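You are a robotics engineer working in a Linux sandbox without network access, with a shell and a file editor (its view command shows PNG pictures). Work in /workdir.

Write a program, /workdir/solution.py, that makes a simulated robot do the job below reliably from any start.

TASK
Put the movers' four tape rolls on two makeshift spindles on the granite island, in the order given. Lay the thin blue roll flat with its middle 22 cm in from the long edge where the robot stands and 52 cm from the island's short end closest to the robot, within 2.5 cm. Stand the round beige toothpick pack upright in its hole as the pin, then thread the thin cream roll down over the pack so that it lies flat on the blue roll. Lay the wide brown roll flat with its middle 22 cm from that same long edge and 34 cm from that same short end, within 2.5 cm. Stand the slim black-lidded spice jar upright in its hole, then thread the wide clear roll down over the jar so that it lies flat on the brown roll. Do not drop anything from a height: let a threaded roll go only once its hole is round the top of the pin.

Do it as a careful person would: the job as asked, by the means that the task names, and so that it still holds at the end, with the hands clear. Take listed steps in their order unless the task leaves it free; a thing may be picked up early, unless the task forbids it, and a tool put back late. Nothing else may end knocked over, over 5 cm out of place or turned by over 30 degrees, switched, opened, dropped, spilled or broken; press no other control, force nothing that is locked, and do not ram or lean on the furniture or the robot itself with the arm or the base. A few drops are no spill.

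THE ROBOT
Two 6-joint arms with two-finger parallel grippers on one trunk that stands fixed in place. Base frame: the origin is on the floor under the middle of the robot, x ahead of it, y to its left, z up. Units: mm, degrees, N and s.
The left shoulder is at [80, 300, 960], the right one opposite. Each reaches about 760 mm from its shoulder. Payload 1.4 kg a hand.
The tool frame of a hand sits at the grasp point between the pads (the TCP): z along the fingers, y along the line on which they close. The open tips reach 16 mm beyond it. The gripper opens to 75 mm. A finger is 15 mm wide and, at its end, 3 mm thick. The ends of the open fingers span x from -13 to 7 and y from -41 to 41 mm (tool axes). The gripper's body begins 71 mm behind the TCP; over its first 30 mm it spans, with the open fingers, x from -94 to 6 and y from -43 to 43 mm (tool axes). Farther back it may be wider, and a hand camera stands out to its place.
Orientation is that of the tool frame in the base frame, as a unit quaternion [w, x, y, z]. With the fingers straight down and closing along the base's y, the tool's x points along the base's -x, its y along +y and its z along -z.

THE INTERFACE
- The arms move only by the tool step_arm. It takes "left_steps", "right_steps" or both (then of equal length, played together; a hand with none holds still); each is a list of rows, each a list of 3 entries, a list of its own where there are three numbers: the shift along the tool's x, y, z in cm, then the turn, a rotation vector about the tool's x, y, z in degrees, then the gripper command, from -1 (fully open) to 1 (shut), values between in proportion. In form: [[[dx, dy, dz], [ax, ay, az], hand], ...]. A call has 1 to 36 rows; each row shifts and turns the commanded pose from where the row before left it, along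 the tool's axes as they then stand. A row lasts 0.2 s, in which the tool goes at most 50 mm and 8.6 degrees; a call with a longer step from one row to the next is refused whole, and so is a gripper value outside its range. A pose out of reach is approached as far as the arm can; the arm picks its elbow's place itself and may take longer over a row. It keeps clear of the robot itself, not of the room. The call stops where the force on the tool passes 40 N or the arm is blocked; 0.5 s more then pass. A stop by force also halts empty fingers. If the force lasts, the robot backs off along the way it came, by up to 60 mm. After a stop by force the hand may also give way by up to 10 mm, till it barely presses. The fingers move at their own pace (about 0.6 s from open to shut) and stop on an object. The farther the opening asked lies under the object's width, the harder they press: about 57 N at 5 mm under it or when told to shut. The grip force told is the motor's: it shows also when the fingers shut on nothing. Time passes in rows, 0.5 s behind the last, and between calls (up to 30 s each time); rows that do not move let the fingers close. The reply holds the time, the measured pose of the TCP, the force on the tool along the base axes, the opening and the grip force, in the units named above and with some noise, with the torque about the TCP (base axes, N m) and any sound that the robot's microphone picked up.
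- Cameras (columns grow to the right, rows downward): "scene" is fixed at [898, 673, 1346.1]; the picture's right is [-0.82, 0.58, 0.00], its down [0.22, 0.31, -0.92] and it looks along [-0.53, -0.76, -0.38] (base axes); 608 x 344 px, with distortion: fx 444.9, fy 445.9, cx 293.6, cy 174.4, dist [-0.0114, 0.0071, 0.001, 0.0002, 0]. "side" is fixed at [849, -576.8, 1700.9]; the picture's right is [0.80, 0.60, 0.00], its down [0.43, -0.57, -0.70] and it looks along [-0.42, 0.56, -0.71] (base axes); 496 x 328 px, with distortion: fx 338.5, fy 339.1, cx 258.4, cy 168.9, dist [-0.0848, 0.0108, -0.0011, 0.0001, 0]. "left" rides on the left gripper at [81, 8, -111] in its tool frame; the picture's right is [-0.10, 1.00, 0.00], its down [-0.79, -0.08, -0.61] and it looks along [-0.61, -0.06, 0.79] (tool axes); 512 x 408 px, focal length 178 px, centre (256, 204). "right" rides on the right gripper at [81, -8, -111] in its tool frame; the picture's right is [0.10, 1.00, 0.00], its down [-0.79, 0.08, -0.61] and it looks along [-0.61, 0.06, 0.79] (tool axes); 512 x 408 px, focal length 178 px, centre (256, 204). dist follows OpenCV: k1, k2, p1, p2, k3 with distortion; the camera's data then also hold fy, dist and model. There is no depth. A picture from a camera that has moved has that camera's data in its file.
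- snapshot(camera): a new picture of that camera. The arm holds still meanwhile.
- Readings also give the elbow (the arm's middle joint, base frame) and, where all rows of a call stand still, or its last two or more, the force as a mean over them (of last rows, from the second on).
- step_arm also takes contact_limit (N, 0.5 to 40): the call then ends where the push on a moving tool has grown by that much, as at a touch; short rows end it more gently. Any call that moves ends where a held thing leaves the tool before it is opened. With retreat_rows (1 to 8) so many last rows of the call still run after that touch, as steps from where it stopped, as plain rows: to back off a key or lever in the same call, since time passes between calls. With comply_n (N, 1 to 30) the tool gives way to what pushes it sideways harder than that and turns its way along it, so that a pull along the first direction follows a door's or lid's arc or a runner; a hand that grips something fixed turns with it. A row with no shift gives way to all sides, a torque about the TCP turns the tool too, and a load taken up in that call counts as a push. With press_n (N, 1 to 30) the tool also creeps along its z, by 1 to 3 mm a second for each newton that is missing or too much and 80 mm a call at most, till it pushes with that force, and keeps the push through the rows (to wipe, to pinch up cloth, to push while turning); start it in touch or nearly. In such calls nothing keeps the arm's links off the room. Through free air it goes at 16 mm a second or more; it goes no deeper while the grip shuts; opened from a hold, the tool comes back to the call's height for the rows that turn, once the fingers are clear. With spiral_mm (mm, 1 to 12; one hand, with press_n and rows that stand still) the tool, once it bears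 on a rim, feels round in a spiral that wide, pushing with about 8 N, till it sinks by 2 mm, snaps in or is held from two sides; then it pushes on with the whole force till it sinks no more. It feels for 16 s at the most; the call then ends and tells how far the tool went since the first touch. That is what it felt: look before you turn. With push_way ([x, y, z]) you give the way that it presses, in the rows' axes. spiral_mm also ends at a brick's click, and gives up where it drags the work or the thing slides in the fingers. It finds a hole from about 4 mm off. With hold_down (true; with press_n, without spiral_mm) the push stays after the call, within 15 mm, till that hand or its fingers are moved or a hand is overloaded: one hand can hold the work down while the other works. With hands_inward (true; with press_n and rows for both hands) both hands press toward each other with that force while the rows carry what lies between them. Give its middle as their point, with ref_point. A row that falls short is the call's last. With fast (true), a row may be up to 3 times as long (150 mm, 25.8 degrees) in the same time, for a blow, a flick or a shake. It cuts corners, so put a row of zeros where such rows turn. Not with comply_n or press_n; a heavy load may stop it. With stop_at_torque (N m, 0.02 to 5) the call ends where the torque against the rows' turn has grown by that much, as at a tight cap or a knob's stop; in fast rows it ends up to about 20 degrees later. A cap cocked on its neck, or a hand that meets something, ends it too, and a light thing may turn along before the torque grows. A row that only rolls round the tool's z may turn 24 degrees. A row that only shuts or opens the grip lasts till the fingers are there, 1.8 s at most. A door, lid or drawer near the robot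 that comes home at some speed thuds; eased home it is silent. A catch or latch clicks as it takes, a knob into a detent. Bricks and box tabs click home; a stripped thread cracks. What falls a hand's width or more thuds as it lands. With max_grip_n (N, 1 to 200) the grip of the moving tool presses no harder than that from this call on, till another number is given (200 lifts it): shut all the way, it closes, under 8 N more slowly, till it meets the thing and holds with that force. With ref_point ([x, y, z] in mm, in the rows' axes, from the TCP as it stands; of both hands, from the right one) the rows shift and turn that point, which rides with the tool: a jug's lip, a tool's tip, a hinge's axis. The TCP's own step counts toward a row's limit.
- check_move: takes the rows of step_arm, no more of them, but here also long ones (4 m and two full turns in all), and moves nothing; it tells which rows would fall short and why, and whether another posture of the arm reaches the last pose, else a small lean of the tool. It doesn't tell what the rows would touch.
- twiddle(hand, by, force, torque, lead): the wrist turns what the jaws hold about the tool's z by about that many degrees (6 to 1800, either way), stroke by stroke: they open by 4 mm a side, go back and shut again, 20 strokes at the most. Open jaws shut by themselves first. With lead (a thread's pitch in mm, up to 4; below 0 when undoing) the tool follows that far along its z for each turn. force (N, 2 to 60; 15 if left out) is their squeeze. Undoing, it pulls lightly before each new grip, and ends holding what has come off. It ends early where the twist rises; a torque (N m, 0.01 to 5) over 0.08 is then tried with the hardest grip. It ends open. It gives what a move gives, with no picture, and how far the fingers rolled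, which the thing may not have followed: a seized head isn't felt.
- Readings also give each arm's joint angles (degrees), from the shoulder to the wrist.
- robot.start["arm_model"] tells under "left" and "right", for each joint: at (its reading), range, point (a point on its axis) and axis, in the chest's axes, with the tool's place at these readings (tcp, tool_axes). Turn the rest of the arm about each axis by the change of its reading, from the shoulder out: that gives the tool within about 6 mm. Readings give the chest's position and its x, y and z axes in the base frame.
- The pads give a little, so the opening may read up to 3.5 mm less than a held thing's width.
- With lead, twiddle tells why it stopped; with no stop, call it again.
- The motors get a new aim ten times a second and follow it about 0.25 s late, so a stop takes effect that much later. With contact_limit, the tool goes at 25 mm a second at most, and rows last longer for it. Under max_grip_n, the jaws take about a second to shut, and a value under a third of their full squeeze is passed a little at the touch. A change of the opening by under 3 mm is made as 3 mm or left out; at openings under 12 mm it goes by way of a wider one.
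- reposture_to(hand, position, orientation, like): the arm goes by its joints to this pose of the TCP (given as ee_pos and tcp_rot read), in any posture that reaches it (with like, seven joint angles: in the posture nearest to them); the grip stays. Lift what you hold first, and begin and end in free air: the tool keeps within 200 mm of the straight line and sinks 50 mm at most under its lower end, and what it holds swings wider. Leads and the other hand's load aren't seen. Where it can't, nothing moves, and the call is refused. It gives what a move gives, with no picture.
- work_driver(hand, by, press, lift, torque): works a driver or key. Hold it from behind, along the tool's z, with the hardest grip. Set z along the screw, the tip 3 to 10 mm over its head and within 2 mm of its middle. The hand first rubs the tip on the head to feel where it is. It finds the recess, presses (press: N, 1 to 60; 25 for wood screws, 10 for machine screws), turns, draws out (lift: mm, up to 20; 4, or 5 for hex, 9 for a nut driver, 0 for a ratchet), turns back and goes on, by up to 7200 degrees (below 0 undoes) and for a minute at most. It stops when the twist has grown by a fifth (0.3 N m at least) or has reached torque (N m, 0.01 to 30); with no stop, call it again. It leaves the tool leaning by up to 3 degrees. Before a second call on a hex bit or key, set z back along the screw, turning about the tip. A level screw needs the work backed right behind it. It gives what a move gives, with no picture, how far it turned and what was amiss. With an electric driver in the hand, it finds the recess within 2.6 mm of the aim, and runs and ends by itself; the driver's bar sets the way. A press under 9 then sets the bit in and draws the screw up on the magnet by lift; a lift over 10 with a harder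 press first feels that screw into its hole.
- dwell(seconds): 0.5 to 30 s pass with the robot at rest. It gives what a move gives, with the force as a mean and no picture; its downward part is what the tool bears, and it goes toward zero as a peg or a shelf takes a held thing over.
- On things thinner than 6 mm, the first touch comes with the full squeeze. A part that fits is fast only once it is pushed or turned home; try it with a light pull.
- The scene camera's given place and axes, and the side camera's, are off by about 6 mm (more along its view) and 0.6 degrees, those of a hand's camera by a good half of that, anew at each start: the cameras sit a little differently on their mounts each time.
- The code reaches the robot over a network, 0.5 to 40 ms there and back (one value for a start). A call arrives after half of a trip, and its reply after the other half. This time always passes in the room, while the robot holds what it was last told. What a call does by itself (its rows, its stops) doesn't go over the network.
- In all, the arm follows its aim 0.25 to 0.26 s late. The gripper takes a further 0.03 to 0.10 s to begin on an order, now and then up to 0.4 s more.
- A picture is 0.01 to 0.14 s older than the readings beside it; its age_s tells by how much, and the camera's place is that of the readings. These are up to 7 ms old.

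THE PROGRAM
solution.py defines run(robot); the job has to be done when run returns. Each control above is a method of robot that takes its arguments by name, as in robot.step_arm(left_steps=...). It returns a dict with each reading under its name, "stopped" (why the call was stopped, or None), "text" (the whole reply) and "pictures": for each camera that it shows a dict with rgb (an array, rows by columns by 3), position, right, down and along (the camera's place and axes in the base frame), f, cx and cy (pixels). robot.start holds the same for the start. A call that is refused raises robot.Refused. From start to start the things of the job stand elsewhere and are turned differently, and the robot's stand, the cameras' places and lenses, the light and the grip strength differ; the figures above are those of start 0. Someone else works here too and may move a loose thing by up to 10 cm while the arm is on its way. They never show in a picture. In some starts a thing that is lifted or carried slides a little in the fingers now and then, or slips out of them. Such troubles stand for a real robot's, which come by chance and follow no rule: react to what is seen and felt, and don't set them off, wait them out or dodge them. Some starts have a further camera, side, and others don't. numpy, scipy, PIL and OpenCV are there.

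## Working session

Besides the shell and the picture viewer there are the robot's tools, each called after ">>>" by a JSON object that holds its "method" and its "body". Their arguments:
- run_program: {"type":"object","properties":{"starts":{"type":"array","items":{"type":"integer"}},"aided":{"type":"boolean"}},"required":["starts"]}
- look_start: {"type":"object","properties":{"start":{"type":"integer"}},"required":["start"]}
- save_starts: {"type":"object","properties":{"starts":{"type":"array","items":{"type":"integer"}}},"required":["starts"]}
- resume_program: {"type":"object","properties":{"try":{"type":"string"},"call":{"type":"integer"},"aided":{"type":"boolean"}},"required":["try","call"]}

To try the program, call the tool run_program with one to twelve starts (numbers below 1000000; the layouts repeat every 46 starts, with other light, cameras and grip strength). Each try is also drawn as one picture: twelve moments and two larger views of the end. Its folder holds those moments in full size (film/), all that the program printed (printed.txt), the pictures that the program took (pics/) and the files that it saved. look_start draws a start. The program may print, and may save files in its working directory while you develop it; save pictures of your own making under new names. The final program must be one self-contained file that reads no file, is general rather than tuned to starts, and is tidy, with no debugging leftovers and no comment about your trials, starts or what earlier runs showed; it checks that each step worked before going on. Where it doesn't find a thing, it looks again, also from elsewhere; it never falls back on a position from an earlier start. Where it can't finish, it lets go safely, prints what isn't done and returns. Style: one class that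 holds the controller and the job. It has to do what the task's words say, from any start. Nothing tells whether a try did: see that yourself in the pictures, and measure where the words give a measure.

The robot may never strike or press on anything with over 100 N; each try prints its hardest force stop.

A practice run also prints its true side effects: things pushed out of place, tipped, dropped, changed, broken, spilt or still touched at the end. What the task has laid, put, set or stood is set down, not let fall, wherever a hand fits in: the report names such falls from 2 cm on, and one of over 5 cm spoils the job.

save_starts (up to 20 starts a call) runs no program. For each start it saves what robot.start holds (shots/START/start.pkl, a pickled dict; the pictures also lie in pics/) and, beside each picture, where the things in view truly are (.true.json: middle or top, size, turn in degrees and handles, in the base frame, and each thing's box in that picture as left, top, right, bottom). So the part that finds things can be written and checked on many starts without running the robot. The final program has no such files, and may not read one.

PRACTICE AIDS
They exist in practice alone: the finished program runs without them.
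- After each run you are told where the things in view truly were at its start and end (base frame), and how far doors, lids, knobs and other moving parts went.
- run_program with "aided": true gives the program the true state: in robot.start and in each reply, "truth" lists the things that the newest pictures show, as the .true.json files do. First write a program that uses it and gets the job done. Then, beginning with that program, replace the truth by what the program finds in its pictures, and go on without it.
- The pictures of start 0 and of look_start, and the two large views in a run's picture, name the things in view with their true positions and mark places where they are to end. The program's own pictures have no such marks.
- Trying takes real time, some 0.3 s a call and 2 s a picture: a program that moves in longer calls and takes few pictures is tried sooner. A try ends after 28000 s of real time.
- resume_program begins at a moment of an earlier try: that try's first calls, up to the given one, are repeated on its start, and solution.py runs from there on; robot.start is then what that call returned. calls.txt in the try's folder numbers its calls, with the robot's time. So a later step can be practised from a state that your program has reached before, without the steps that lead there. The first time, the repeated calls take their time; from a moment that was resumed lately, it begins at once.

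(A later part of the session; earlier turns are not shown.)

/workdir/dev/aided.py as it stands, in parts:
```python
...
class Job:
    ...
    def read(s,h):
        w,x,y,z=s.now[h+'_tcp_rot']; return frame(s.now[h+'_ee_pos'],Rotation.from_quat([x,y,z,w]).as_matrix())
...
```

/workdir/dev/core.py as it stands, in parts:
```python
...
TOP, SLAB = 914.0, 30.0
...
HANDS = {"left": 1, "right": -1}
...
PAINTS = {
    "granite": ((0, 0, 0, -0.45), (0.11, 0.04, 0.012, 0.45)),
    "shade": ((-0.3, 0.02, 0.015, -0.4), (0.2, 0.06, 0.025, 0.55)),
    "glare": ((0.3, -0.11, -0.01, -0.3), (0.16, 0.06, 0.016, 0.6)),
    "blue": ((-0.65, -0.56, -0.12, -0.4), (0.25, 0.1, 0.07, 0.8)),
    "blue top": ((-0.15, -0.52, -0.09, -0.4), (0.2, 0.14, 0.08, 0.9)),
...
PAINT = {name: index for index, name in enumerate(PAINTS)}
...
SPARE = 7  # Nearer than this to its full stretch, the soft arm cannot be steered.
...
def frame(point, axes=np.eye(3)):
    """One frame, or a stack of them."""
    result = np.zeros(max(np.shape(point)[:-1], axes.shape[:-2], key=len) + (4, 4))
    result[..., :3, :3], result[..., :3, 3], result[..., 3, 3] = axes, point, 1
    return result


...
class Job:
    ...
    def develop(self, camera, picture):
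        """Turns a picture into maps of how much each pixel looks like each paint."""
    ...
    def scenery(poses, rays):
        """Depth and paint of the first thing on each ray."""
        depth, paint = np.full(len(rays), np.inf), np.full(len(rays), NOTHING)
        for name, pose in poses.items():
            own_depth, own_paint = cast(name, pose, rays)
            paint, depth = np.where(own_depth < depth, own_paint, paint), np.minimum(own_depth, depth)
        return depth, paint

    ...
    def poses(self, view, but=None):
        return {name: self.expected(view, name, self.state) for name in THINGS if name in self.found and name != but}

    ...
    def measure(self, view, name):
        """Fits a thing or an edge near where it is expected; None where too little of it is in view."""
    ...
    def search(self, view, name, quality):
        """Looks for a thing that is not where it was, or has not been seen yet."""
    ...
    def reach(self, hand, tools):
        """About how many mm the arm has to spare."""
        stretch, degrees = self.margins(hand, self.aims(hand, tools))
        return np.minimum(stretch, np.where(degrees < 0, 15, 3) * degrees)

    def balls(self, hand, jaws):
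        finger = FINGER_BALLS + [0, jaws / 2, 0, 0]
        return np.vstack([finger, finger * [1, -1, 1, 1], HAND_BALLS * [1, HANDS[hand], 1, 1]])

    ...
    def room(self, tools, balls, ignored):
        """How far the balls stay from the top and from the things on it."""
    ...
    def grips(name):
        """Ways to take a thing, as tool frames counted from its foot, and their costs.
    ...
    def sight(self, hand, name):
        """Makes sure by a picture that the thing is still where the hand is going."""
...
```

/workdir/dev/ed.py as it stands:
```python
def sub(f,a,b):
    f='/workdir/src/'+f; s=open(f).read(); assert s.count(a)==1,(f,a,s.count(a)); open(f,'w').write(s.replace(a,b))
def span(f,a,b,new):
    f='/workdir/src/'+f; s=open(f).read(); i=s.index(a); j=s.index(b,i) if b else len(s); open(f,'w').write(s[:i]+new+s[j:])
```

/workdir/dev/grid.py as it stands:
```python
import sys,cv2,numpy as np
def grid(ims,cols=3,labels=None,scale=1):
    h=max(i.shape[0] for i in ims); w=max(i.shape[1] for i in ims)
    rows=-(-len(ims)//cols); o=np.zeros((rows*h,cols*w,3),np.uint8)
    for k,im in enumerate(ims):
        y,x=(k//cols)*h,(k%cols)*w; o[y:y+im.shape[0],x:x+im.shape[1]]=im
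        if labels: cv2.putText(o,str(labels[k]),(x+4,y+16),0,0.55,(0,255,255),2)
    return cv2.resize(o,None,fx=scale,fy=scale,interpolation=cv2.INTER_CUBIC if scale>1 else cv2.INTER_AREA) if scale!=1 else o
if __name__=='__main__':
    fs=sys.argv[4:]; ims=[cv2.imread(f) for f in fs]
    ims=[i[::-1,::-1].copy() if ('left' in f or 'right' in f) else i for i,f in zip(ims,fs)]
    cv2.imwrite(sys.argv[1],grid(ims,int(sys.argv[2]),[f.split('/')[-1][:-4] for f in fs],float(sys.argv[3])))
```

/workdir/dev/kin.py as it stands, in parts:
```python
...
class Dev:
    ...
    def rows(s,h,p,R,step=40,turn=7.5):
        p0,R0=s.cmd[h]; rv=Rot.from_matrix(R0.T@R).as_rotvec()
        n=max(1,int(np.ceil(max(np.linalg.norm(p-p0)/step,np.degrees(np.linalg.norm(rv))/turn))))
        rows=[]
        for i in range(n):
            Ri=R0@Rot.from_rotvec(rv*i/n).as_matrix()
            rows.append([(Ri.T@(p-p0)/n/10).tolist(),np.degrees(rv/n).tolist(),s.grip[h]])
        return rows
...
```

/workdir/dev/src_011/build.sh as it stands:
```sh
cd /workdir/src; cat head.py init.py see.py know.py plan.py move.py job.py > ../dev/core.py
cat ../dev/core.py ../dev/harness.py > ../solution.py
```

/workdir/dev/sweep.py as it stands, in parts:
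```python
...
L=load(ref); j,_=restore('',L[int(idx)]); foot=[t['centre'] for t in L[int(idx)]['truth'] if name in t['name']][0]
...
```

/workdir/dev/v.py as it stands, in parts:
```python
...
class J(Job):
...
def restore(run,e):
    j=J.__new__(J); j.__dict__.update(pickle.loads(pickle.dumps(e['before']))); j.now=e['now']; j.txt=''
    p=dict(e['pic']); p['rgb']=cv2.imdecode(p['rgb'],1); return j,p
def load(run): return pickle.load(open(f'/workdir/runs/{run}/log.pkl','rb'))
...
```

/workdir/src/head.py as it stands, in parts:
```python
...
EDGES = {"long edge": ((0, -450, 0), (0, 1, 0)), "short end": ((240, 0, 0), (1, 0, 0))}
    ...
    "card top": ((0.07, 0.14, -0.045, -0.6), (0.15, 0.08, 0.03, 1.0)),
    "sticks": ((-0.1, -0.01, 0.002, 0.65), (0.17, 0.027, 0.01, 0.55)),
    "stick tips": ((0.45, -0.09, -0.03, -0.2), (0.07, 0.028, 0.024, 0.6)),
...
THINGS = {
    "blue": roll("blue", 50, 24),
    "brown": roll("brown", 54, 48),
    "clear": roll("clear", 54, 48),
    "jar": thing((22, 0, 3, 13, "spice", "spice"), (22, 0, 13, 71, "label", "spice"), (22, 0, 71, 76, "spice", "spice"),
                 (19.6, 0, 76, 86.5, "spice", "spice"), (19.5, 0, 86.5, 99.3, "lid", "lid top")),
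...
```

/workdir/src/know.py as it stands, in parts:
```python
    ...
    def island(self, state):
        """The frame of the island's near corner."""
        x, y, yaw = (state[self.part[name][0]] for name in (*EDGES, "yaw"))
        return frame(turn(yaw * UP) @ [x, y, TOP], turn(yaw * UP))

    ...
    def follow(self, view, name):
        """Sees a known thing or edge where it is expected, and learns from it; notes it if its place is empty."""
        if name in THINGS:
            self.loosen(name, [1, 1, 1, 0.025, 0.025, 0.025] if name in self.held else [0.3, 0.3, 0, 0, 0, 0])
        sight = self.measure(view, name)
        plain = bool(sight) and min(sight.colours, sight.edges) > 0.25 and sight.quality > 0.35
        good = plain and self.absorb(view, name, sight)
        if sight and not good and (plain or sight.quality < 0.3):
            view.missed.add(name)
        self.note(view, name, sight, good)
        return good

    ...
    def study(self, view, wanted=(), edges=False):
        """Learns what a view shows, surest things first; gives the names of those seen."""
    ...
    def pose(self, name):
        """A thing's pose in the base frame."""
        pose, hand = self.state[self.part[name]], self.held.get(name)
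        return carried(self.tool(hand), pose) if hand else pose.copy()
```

```bash
cd /workdir/dev; export OMP_NUM_THREADS=1; cat > q2.py <<'E'
from v import *
import glob,os
np.set_printoptions(precision=2,suppress=True,linewidth=200)
feats=[]
orig=Job.paint_maps
def pm(f): feats[:]=[np.array(f)]; return orig(f)
Job.paint_maps=staticmethod(pm)
out={}
for f in sorted(glob.glob('/workdir/runs/02[46]*/log.pkl')):
    run=f.split('/')[-2]; L=load(run); name=None; rows=[]
    idx=[i for i,e in enumerate(L) if e['wanted']==['pack'] and e['cam'] in HANDS and e['pic']]
    for i in idx[:5:2]:
        e=L[i]; j,p=restore(run,e); v=j.develop(e['cam'],p); j.state=e['after']
        r,c=np.mgrid[4:404:2,4:508:2].reshape(2,-1); rays=np.c_[(c-v.centre[0])/v.focal,(r-v.centre[1])/v.focal,np.ones(len(r))]
        paint=j.scenery(j.poses(v),rays)[1]; m=(paint==PAINT['sticks'])&v.usable[r,c]
        x=feats[0][:,r[m],c[m]].T; rows.append(x); out[run,i]=x
    print(run[4:],' | '.join(f"{np.median(x,0)}" for x in rows if len(x)))
pickle.dump(out,open('/tmp/sticks.pkl','wb'))
X=np.vstack([x[np.random.default_rng(0).integers(0,len(x),300)] for x in out.values() if len(x)>50]); print(np.percentile(X,[5,16,50,84,95],axis=0))
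E
python q2.py
```

```text
start46 [ 0.08 -0.06  0.    0.72] | [-0.12 -0.03  0.    0.99] | [ 0.04 -0.06  0.01  1.  ]
start47 [-0.01 -0.02  0.    0.32] | [-0.09 -0.    0.    0.95] | [ 0.07 -0.    0.    1.12]
start48 [-0.05 -0.01  0.    0.81] | [-0.23  0.01  0.01  1.02] | [-0.1  -0.    0.    1.02]
start50 [ 0.   -0.   -0.    0.72] | [-0.21  0.01  0.01  0.98] | [ 0.01 -0.01 -0.    1.19]
start51 [ 0.16 -0.01  0.    0.49] | [0.07 0.   0.01 0.88] | [ 0.19 -0.01  0.01  0.88]
start52 [0.03 0.01 0.   0.64] | [-0.12  0.02  0.01  1.12] | [ 0.11 -0.    0.01  1.18]
start53 [-0.1  -0.03  0.01  0.6 ] | [-0.21 -0.02  0.01  0.7 ] | [-0.02 -0.03  0.01  0.84]
start54 [-0.06 -0.03 -0.    0.63] | [-0.15 -0.02  0.    1.1 ] | [-0.01 -0.02 -0.    1.13]
start55 [ 0.1  -0.02 -0.    0.73] | [-0.01 -0.    0.    1.17] | [ 0.12 -0.01 -0.    1.33]
start56 [-0.11 -0.    0.    0.56] | [-0.25  0.01  0.01  1.09] | [-0.02 -0.02 -0.    1.06]
start57 [-0.1  -0.01  0.    0.57] | [-0.32  0.01  0.01  0.88] | [-0.12 -0.01  0.    0.98]
start59 [-0.07 -0.02 -0.    0.34] | [-0.2  -0.    0.    0.82] | [ 0.   -0.01 -0.    0.9 ]
start110 [-0.13  0.01 -0.    0.82] | [-0.3   0.03  0.01  1.07] | [-0.21  0.02  0.01  1.22]
start111 [-0.17 -0.03  0.01  0.66] | [-0.31 -0.02  0.01  1.38] | [-0.12 -0.02  0.01  1.52]
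start112 [-0.03 -0.04  0.    0.9 ] | [-0.06 -0.03  0.    1.1 ] | [-0.27 -0.02  0.01  1.28]
start114 [ 0.22 -0.02 -0.02  0.43] | [ 0.22 -0.02 -0.02  0.35] | [ 0.1   0.   -0.01  0.65]
start116 [-0.08 -0.02  0.    0.67] | [-0.19 -0.01  0.    1.02] | [-0.03 -0.03  0.    1.16]
start117 [-0.   -0.02 -0.01  0.89] | [-0.18 -0.    0.01  1.35] | [ 0.01 -0.01 -0.01  1.33]
start118 [-0.09 -0.01  0.    0.63] | [-0.29  0.01  0.01  1.11] | [-0.15  0.    0.    1.28]
start119 [-0.13 -0.04  0.01  0.74] | [-0.3  -0.03  0.02  0.95] | [-0.1  -0.03  0.01  0.98]
start120 [-0.11 -0.    0.    0.48] | [-0.2   0.    0.01  1.2 ] | [-0.02 -0.02 -0.    1.15]
start121 [0.06 0.01 0.   0.71] | [-0.04  0.02  0.01  1.13] | [ 0.16 -0.01  0.01  1.09]
start122 [-0.08  0.    0.01  0.83] | [-0.21  0.01  0.01  1.34] | [-0.03  0.01  0.    1.3 ]
start123 [-0.2  -0.02  0.01  0.6 ] | [-0.29 -0.    0.01  1.33] | [-0.11 -0.    0.01  1.41]
[[-0.49 -0.06 -0.01 -0.17]
 [-0.3  -0.03 -0.01  0.29]
 [-0.09 -0.01  0.    0.89]
 [ 0.08  0.02  0.01  1.49]
 [ 0.2   0.04  0.02  1.85]]
```

```bash
cd /workdir/dev; export OMP_NUM_THREADS=1; cat sweep.py | head -40; cat > q3.py <<'E'
from v import *
import glob,core
np.set_printoptions(precision=2,suppress=True,linewidth=200)
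cases=[]
for f in sorted(glob.glob('/workdir/runs/02[46]*/log.pkl')):
    run=f.split('/')[-2]; L=load(run)
    idx=[i for i,e in enumerate(L) if e['wanted']==['pack'] and e['cam'] in HANDS and e['pic']]
    cases+=[(run,i,L[i]) for i in (idx[:3]+idx[-2:] if '114' in run else idx[:1]+idx[-1:])]
    cases+=[(run,-i,L[-i]) for i in (1,) if L[-i]['cam']=='scene']
for paint in eval(sys.argv[1]):
    core.PAINTS['sticks']=paint; R=[]
    for run,i,e in cases:
        j,p=restore(run,e); v=j.develop(e['cam'],p); j.state=e['after']; s=j.measure(v,'pack')
        if s: R.append((s.colours,s.edges,e['cam']=='scene','114' in run))
    R=np.array(R); print(paint)
    for k,m in (('hand',R[:,2]==0),('scene',R[:,2]==1),('114',R[:,3]==1)): print('  ',k,np.percentile(R[m,0],[0,10,50]),np.percentile(R[m,1],[0,10,50]))
E
python q3.py "[((-0.1,-0.01,0.002,0.65),(0.17,0.027,0.01,0.55)),((-0.05,-0.012,0,0.7),(0.2,0.03,0.014,0.55)),((-0.02,-0.012,-0.002,0.7),(0.22,0.028,0.014,0.55))]"
```

```text
from v import *
run,ref,idx,name,hand=sys.argv[1:6]
L=load(ref); j,_=restore('',L[int(idx)]); foot=[t['centre'] for t in L[int(idx)]['truth'] if name in t['name']][0]
name={'paprika':'jar','tooth':'pack'}[name]
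j.stand(name,np.r_[foot[:2],TOP],.1)
for tag,now,p in pickle.load(open(f'/workdir/runs/{run}/sweep.pkl','rb')):
    j.now=now; j.loosen(hand,[12,3,16,.3,.5,.3]); j.txt=''; 
    if p: v=j.develop(hand,p); j.study(v,[name])
    r=lambda T:np.hypot(T[0,3]-60,T[1,3]-300*HANDS[hand]); T=j.tool(hand)
    print(f'{tag:10}',np.array(now[hand+'_joint angles'])[[1,3,4]],'read r %.1f z %.0f true r %.1f z %.0f tilt %.1f/%.1f'%(r(j.reading(hand)),j.reading(hand)[2,3],r(T),T[2,3],np.degrees(np.arccos(-j.reading(hand)[2,2])),np.degrees(np.arccos(-T[2,2]))),now[hand+'_ft_force'],j.txt.split()[0][4:],[v[-24:] for k,v in now.items() if 'reach' in k])
((-0.1, -0.01, 0.002, 0.65), (0.17, 0.027, 0.01, 0.55))
   hand [0.18 0.49 0.62] [0.39 0.49 0.62]
   scene [0.37 0.41 0.46] [0.48 0.54 0.57]
   114 [0.18 0.19 0.25] [0.39 0.42 0.55]
((-0.05, -0.012, 0, 0.7), (0.2, 0.03, 0.014, 0.55))
   hand [0.28 0.5  0.62] [0.41 0.47 0.61]
   scene [0.36 0.4  0.46] [0.47 0.49 0.58]
   114 [0.28 0.31 0.34] [0.41 0.43 0.49]
((-0.02, -0.012, -0.002, 0.7), (0.22, 0.028, 0.014, 0.55))
   hand [0.32 0.49 0.62] [0.42 0.48 0.6 ]
   scene [0.36 0.4  0.46] [0.47 0.52 0.58]
   114 [0.32 0.34 0.38] [0.42 0.42 0.5 ]
```

```bash
cd /workdir/src; PYTHONPATH=../dev python - <<'E'
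from ed import *
sub('head.py','"sticks": ((-0.1, -0.01, 0.002, 0.65), (0.17, 0.027, 0.01, 0.55))','"sticks": ((-0.02, -0.012, -0.002, 0.7), (0.22, 0.028, 0.014, 0.55))')
sub('know.py','min(sight.colours, sight.edges) > 0.25 and sight.quality > 0.35','min(sight.colours, sight.edges) > 0.2 and sight.quality > 0.35')
E
sh build.sh; cd ../dev; ls ../shots | tr '\n' ' '; ls ../shots/3 ../shots/3/pics; cat > reg.py <<'E'
"""first looks on the saved starts; argv: which cameras to drop"""
import sys,pickle,json,glob,os,time
from v import *
from types import SimpleNamespace as NS
drop=sys.argv[1].split(','); starts=sys.argv[2:] or sorted(os.listdir('/workdir/shots'),key=int)
kinds={'masking tape roll':['cream','blue'],'packing tape roll':['brown','clear'],'toothpick pack':['pack'],'paprika jar':['jar']}
for n in starts:
    s=pickle.load(open(f'/workdir/shots/{n}/start.pkl','rb')); has='side' in s['pictures']
    for d in drop: s['pictures'].pop(d,None)
    j=J(NS(start=s)); T=[]
    for f in glob.glob(f'/workdir/shots/{n}/pics/*.true.json'):
        t=json.load(open(f)); T+=t if isinstance(t,list) else t.get('things',[])
    for c in j.fixed: j.unsure-=j.study(j.develop(c,s['pictures'][c]),THINGS,True)
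    err={}
    for k in THINGS:
        c=[np.hypot(*(j.pose(k)[:2]-t['centre'][:2])) for t in T if k in kinds.get(t['name'],[])]
        err[k]=round(min(c)) if c and k in j.found else None
    C=[t['top'] for t in T if 'near corner' in t['name']][0]
    e=j.island(j.state)[:2,3]-[C[0]-160,C[1]+430]
    print(n,'' if has else 'NOSIDE',max(v or 0 for v in err.values()),e.round(),'MISSING' if {*THINGS,*EDGES}-j.found else '',{*THINGS,*EDGES}-j.found or '',flush=True)
E
export OMP_NUM_THREADS=1; (python reg.py side > /tmp/a.txt 2>&1 & python reg.py none > /tmp/b.txt 2>&1; wait); paste /tmp/a.txt /tmp/b.txt
```

```text
0 1 10 11 12 13 14 15 16 17 18 19 2 20 21 22 23 24 25 26 27 28 29 3 30 31 32 33 4 5 6 7 8 9 ../shots/3:
pics
start.pkl

../shots/3/pics:
000_left.json
000_left.png
000_left.true.json
000_right.json
000_right.png
000_right.true.json
000_scene.json
000_scene.png
000_scene.true.json
000_side.json
000_side.png
000_side.true.json
0  18 [   6. -230.] MISSING {'short end'}	0  4 [  4. -15.]  
1  17 [-7.  0.]  	1  12 [-6. -1.]  
2  20 [-10.  10.]  	2  13 [-2.  5.]  
3  14 [-2.  1.]  	3  4 [ 4. -4.]  
4  28 [-4. 19.]  	4  10 [-1. -2.]  
5  24 [ 1. 14.]  	5  12 [1. 6.]  
6  17 [  -7. -180.] MISSING {'cream', 'short end'}	6  12 [ -2. -12.]  
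7  8 [ 8. -0.]  	7  4 [ 5. -2.]  
8  29 [ 3. 22.]  	8  17 [-1. 11.]  
9  4 [  5. -10.]  	9  3 [ 4. -6.]  
10  17 [-13.  -9.]  	10  8 [-6. -8.]  
11  20 [-10.   8.]  	11  12 [-3.  4.]  
12  16 [-2.  7.]  	12  11 [0. 4.]  
13  17 [-11.  -8.]  	13  9 [-3. -2.]  
14  12 [-5. -5.]  	14  10 [-3. -6.]  
15  22 [-7. -9.]  	15  6 [ 0. -4.]  
16  42 [-22. -20.] MISSING {'cream'}	16  19 [-12. -15.]  
17  15 [-0. -4.]  	17  4 [3. 1.]  
18  16 [  12. -130.] MISSING {'short end'}	18  3 [  6. -11.]  
19  11 [-2. -3.]  	19  8 [-1. -4.]  
20  8 [ 8. -5.]  	20  4 [ 3. -4.]  
21  12 [-2.  3.]  	21  11 [3. 2.]  
22  12 [ 1. -2.]  	22  9 [-1. -3.]  
23  18 [-12.  -2.]  	23  11 [-8. -5.]  
24  9 [-1. -6.] MISSING {'cream'}	24  5 [-1. -2.]  
25  16 [   9. -230.] MISSING {'short end'}	25  6 [  4. -13.]  
26  11 [  -3. -231.] MISSING {'short end'}	26  8 [-5. -4.]  
27  24 [  -4. -230.] MISSING {'short end'}	27  13 [-3. -6.]  
28  17 [-7.  3.]  	28  10 [-3.  1.]  
29  19 [-2. 11.]  	29  6 [1. 2.]  
30  28 [ -30. -130.] MISSING {'long edge', 'pack', 'cream', 'short end'}	30  6 [   1. -130.] MISSING {'short end'}
31  13 [  2. -15.]  	31  2 [ 3. -6.]  
32  22 [-12.   1.]  	32  17 [-9.  4.]  
33  28 [  10. -230.] MISSING {'short end'}	33  9 [  4. -18.]  
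```

```bash
cd /workdir/dev; export OMP_NUM_THREADS=1; cat > dist.py <<'E'
from v import *
import glob,re
np.set_printoptions(precision=0,suppress=True)
n=0
for f in sorted(glob.glob('/workdir/runs/0*/notes.txt')):
    L=open(f).read().split('\n'); n+=any('END' in l for l in L)
    for i,l in enumerate(L):
        if 'not where it was' in l or 'not in sight' in l:
            a=[x for x in L[:i] if x.startswith('PICK')][-1]; name=a.split()[1]; b=[x for x in L[i:] if x.startswith('PICK '+name)]
            P=lambda s:np.array(re.search(r' at \[(.*?)\]',s).group(1).split(),float)[:2]
            p=P(a); q=P(b[0]) if b else None; base=np.array([60,300 if a.split()[2]=='left' else -300])
            if q is None or np.linalg.norm(q-p)>20: print(f.split('/')[-2],name,p,q,None if q is None else (q-p,round(np.linalg.norm(q-p)),round(np.linalg.norm(p-base)),round(np.linalg.norm(q-base))))
print(n)
from types import SimpleNamespace as NS
s=pickle.load(open('/workdir/shots/0/start.pkl','rb')); j=Job(NS(start=s))
for name in ('blue','clear','pack','jar'):
    G,c=j.grips(name); ok=[r for r in range(560,820,5) if ((j.reach('left',frame([60+r,300,TOP])@G)>SPARE)&(j.room(frame([60+r,300,TOP])@G,j.balls('left',46),())>3)).any()]
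    print(name,max(ok))
E
python dist.py
```

```text
015_start17 pack [ 738. -161.] None None
015_start23 brown [400.  11.] [441. -44.] (array([ 41., -56.]), 69, 461, 459)
015_start58 pack [ 704. -196.] [ 747. -257.] (array([ 43., -60.]), 74, 652, 688)
015_start62 blue [ 496. -289.] [ 406. -250.] (array([-90.,  39.]), 98, 436, 350)
015_start7 pack [ 706. -118.] [727. -61.] (array([21., 57.]), 61, 671, 708)
018_start17 pack [ 738. -160.] [ 800. -135.] (array([62., 25.]), 66, 693, 758)
018_start23 blue [ 452. -426.] None None
018_start7 brown [601. 193.] [552. 202.] (array([-49.,   9.]), 50, 551, 501)
023_start15 blue [ 426. -307.] [ 460. -347.] (array([ 34., -40.]), 52, 366, 403)
023_start53 blue [ 504. -166.] [ 548. -117.] (array([45., 49.]), 67, 463, 521)
024_start47 brown [449. 120.] [477.  57.] (array([ 28., -63.]), 69, 429, 483)
024_start48 clear [593. 306.] [680. 291.] (array([ 86., -15.]), 88, 533, 620)
026_start111 blue [ 371. -122.] [ 391. -220.] (array([ 20., -98.]), 100, 359, 341)
026_start112 pack [700. -87.] [ 782. -129.] (array([ 81., -42.]), 92, 675, 742)
026_start117 blue [ 446. -126.] [ 458. -218.] (array([ 11., -91.]), 92, 424, 406)
026_start120 blue [ 511. -172.] None None
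026_start122 blue [ 491. -247.] [ 438. -263.] (array([-54., -16.]), 56, 435, 379)
52
blue 680
clear 675
pack 735
jar 760
```

```bash
cd /workdir; grep -h -E "^PICK (pack|jar)|CLOSE" runs/0{23,24,26}*/notes.txt runs/018_start17/notes.txt | awk '/PICK/{p=$0; next} p{print p, $0; p=""}' | awk '$5>22' | cut -c1-175 | sort -k5 -n | tail -14; grep -h -E "^PICK (pack)" runs/018_start17/notes.txt | cut -c1-120 | head -4; cp -r src dev/src_026
```

```text
PICK pack right cost 23 tilt 64 off [ 0.  0. 53.] at [ 737.  -158.8  914.2] to [603.6 -90.6 914. ] aside False t=55.1 call 51   CLOSE past 13.6 plan 53.0 66.0 true 52.4 66.6
PICK jar left cost 36 tilt 82 off [ 0.   0.  91.9] at [746.9  43.9 914.1] to [605.9  33.7 914. ] aside False t=200.4 call 202   CLOSE past 9.9 plan 91.9 82.0 true 92.1 82.2
PICK jar left cost 43 tilt 80 off [ 0.   0.  91.6] at [743.3 153.7 914.3] to [605.3 189.5 914. ] aside False t=292.8 call 291   CLOSE past 14.8 plan 91.6 80.0 true 92.7 80.9
PICK jar left cost 48 tilt 82 off [ 0.   0.  91.9] at [814.3 260.  914.1] to [605.4  88.7 914. ] aside False t=263.7 call 263   CLOSE past 9.7 plan 91.9 82.0 true 91.2 82.7
PICK jar left cost 49 tilt 82 off [ 0.   0.  91.9] at [762.4  23.8 914.3] to [ 552.1 -165.1  914. ] aside False t=230.4 call 239   CLOSE past 7.9 plan 91.9 82.0 true 90.1 82.5
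PICK pack right cost 90 tilt 74 off [ 0.   0.  67.1] at [ 781.6 -128.9  914.1] to [607.    9.4 914. ] aside False t=113.7 call 112   CLOSE past 12.4 plan 67.1 74.0 true 66.7 7
PICK jar left cost 229 tilt 88 off [ 0.   0.  95.9] at [809.4 112.6 914.2] to [ 607.  -118.4  914. ] aside False t=234.4 call 241   CLOSE past 6.4 plan 24.9 23.0 true 24.9 23.
PICK jar left cost 235 tilt 88 off [ 0.   0.  95.9] at [812.3 112.4 914.2] to [ 607.9 -118.6  914. ] aside False t=230.2 call 233   CLOSE past 10.2 plan 23.0 41.0 true 25.3 41
PICK jar left cost 307 tilt 88 off [ 0.   0.  95.9] at [834.7 266.3 914.2] to [605.1  86.6 914. ] aside False t=331.9 call 334   CLOSE past -14.5 plan 95.9 88.0 true 98.5 88.1
PICK jar left cost 322 tilt 90 off [ 0.   0.  99.3] at [835.6 266.9 914.2] to [605.2  86.7 914. ] aside False t=388.9 call 388   CLOSE past 8.8 plan 23.8 35.0 true 25.8 35.5
PICK pack right cost 21 tilt 65 off [ 0.  0. 53.] at [ 738.4 -160.1  914.2] to [604.3 -89.7 914. ] aside False t=60.0 ca
PICK pack right cost 116 tilt 74 off [-20.5  -4.6  67.4] at [ 800.1 -135.4  914.1] to [604.8 -89.6 914. ] aside False t=
PICK pack right cost 165 tilt 74 off [-20.5  -4.6  67.4] at [ 806.9 -133.2  914. ] to [604.6 -89.8 914. ] aside False t=
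```

```bash
cd /workdir; ls; ls src dev runs | head -100; wc -l src/*.py dev/core.py; cat src/build.sh
```

```text
dev
ds
pics
runs
shots
solution.py
src
start0
view
dev:
__pycache__
aided.py
arm_view.py
core.py
data.py
dist.py
e1.py
e2.py
e3.py
e4.py
e5.py
e6.py
e7.py
e8.py
ed.py
fk.py
geo.py
grid.py
harness.py
j4.py
kin.py
label.py
lag.py
mont.py
p1.py
p2.py
plan0.py
q1.py
q2.py
q3.py
r1.py
reg.py
s1.py
s2.py
s3.py
showlog.py
slide.py
solution_018.py
src_011
src_026
summ.py
sweep.py
t1.py
t10.py
t11.py
t12.py
t13.py
t14.py
t2.py
t3.py
t4.py
t5.py
t6.py
t7.py
t8.py
t9.py
track.py
v.py

runs:
002_start4
004_start0
005_start1
006_start0
006_start4
007_start12
007_start16
007_start21
007_start27
007_start3
007_start33
007_start6
007_start8
008_start0
008_start27
009_start27
010_start27
011_start12
011_start15
011_start17
011_start21
011_start23
011_start3
011_start33
011_start7
012_start33
013_start0
014_start17
015_start15
015_start17
015_start23
015_start58
015_start60
015_start62
015_start7
015_start79
016_start15
017_start15
018_start15
   199 src/head.py
    27 src/init.py
   234 src/job.py
   211 src/know.py
   102 src/move.py
   179 src/plan.py
   229 src/see.py
  1181 dev/core.py
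  2362 total
cd /workdir/src; cat head.py init.py see.py know.py plan.py move.py job.py > ../dev/core.py
cat ../dev/core.py ../dev/harness.py > ../solution.py
```

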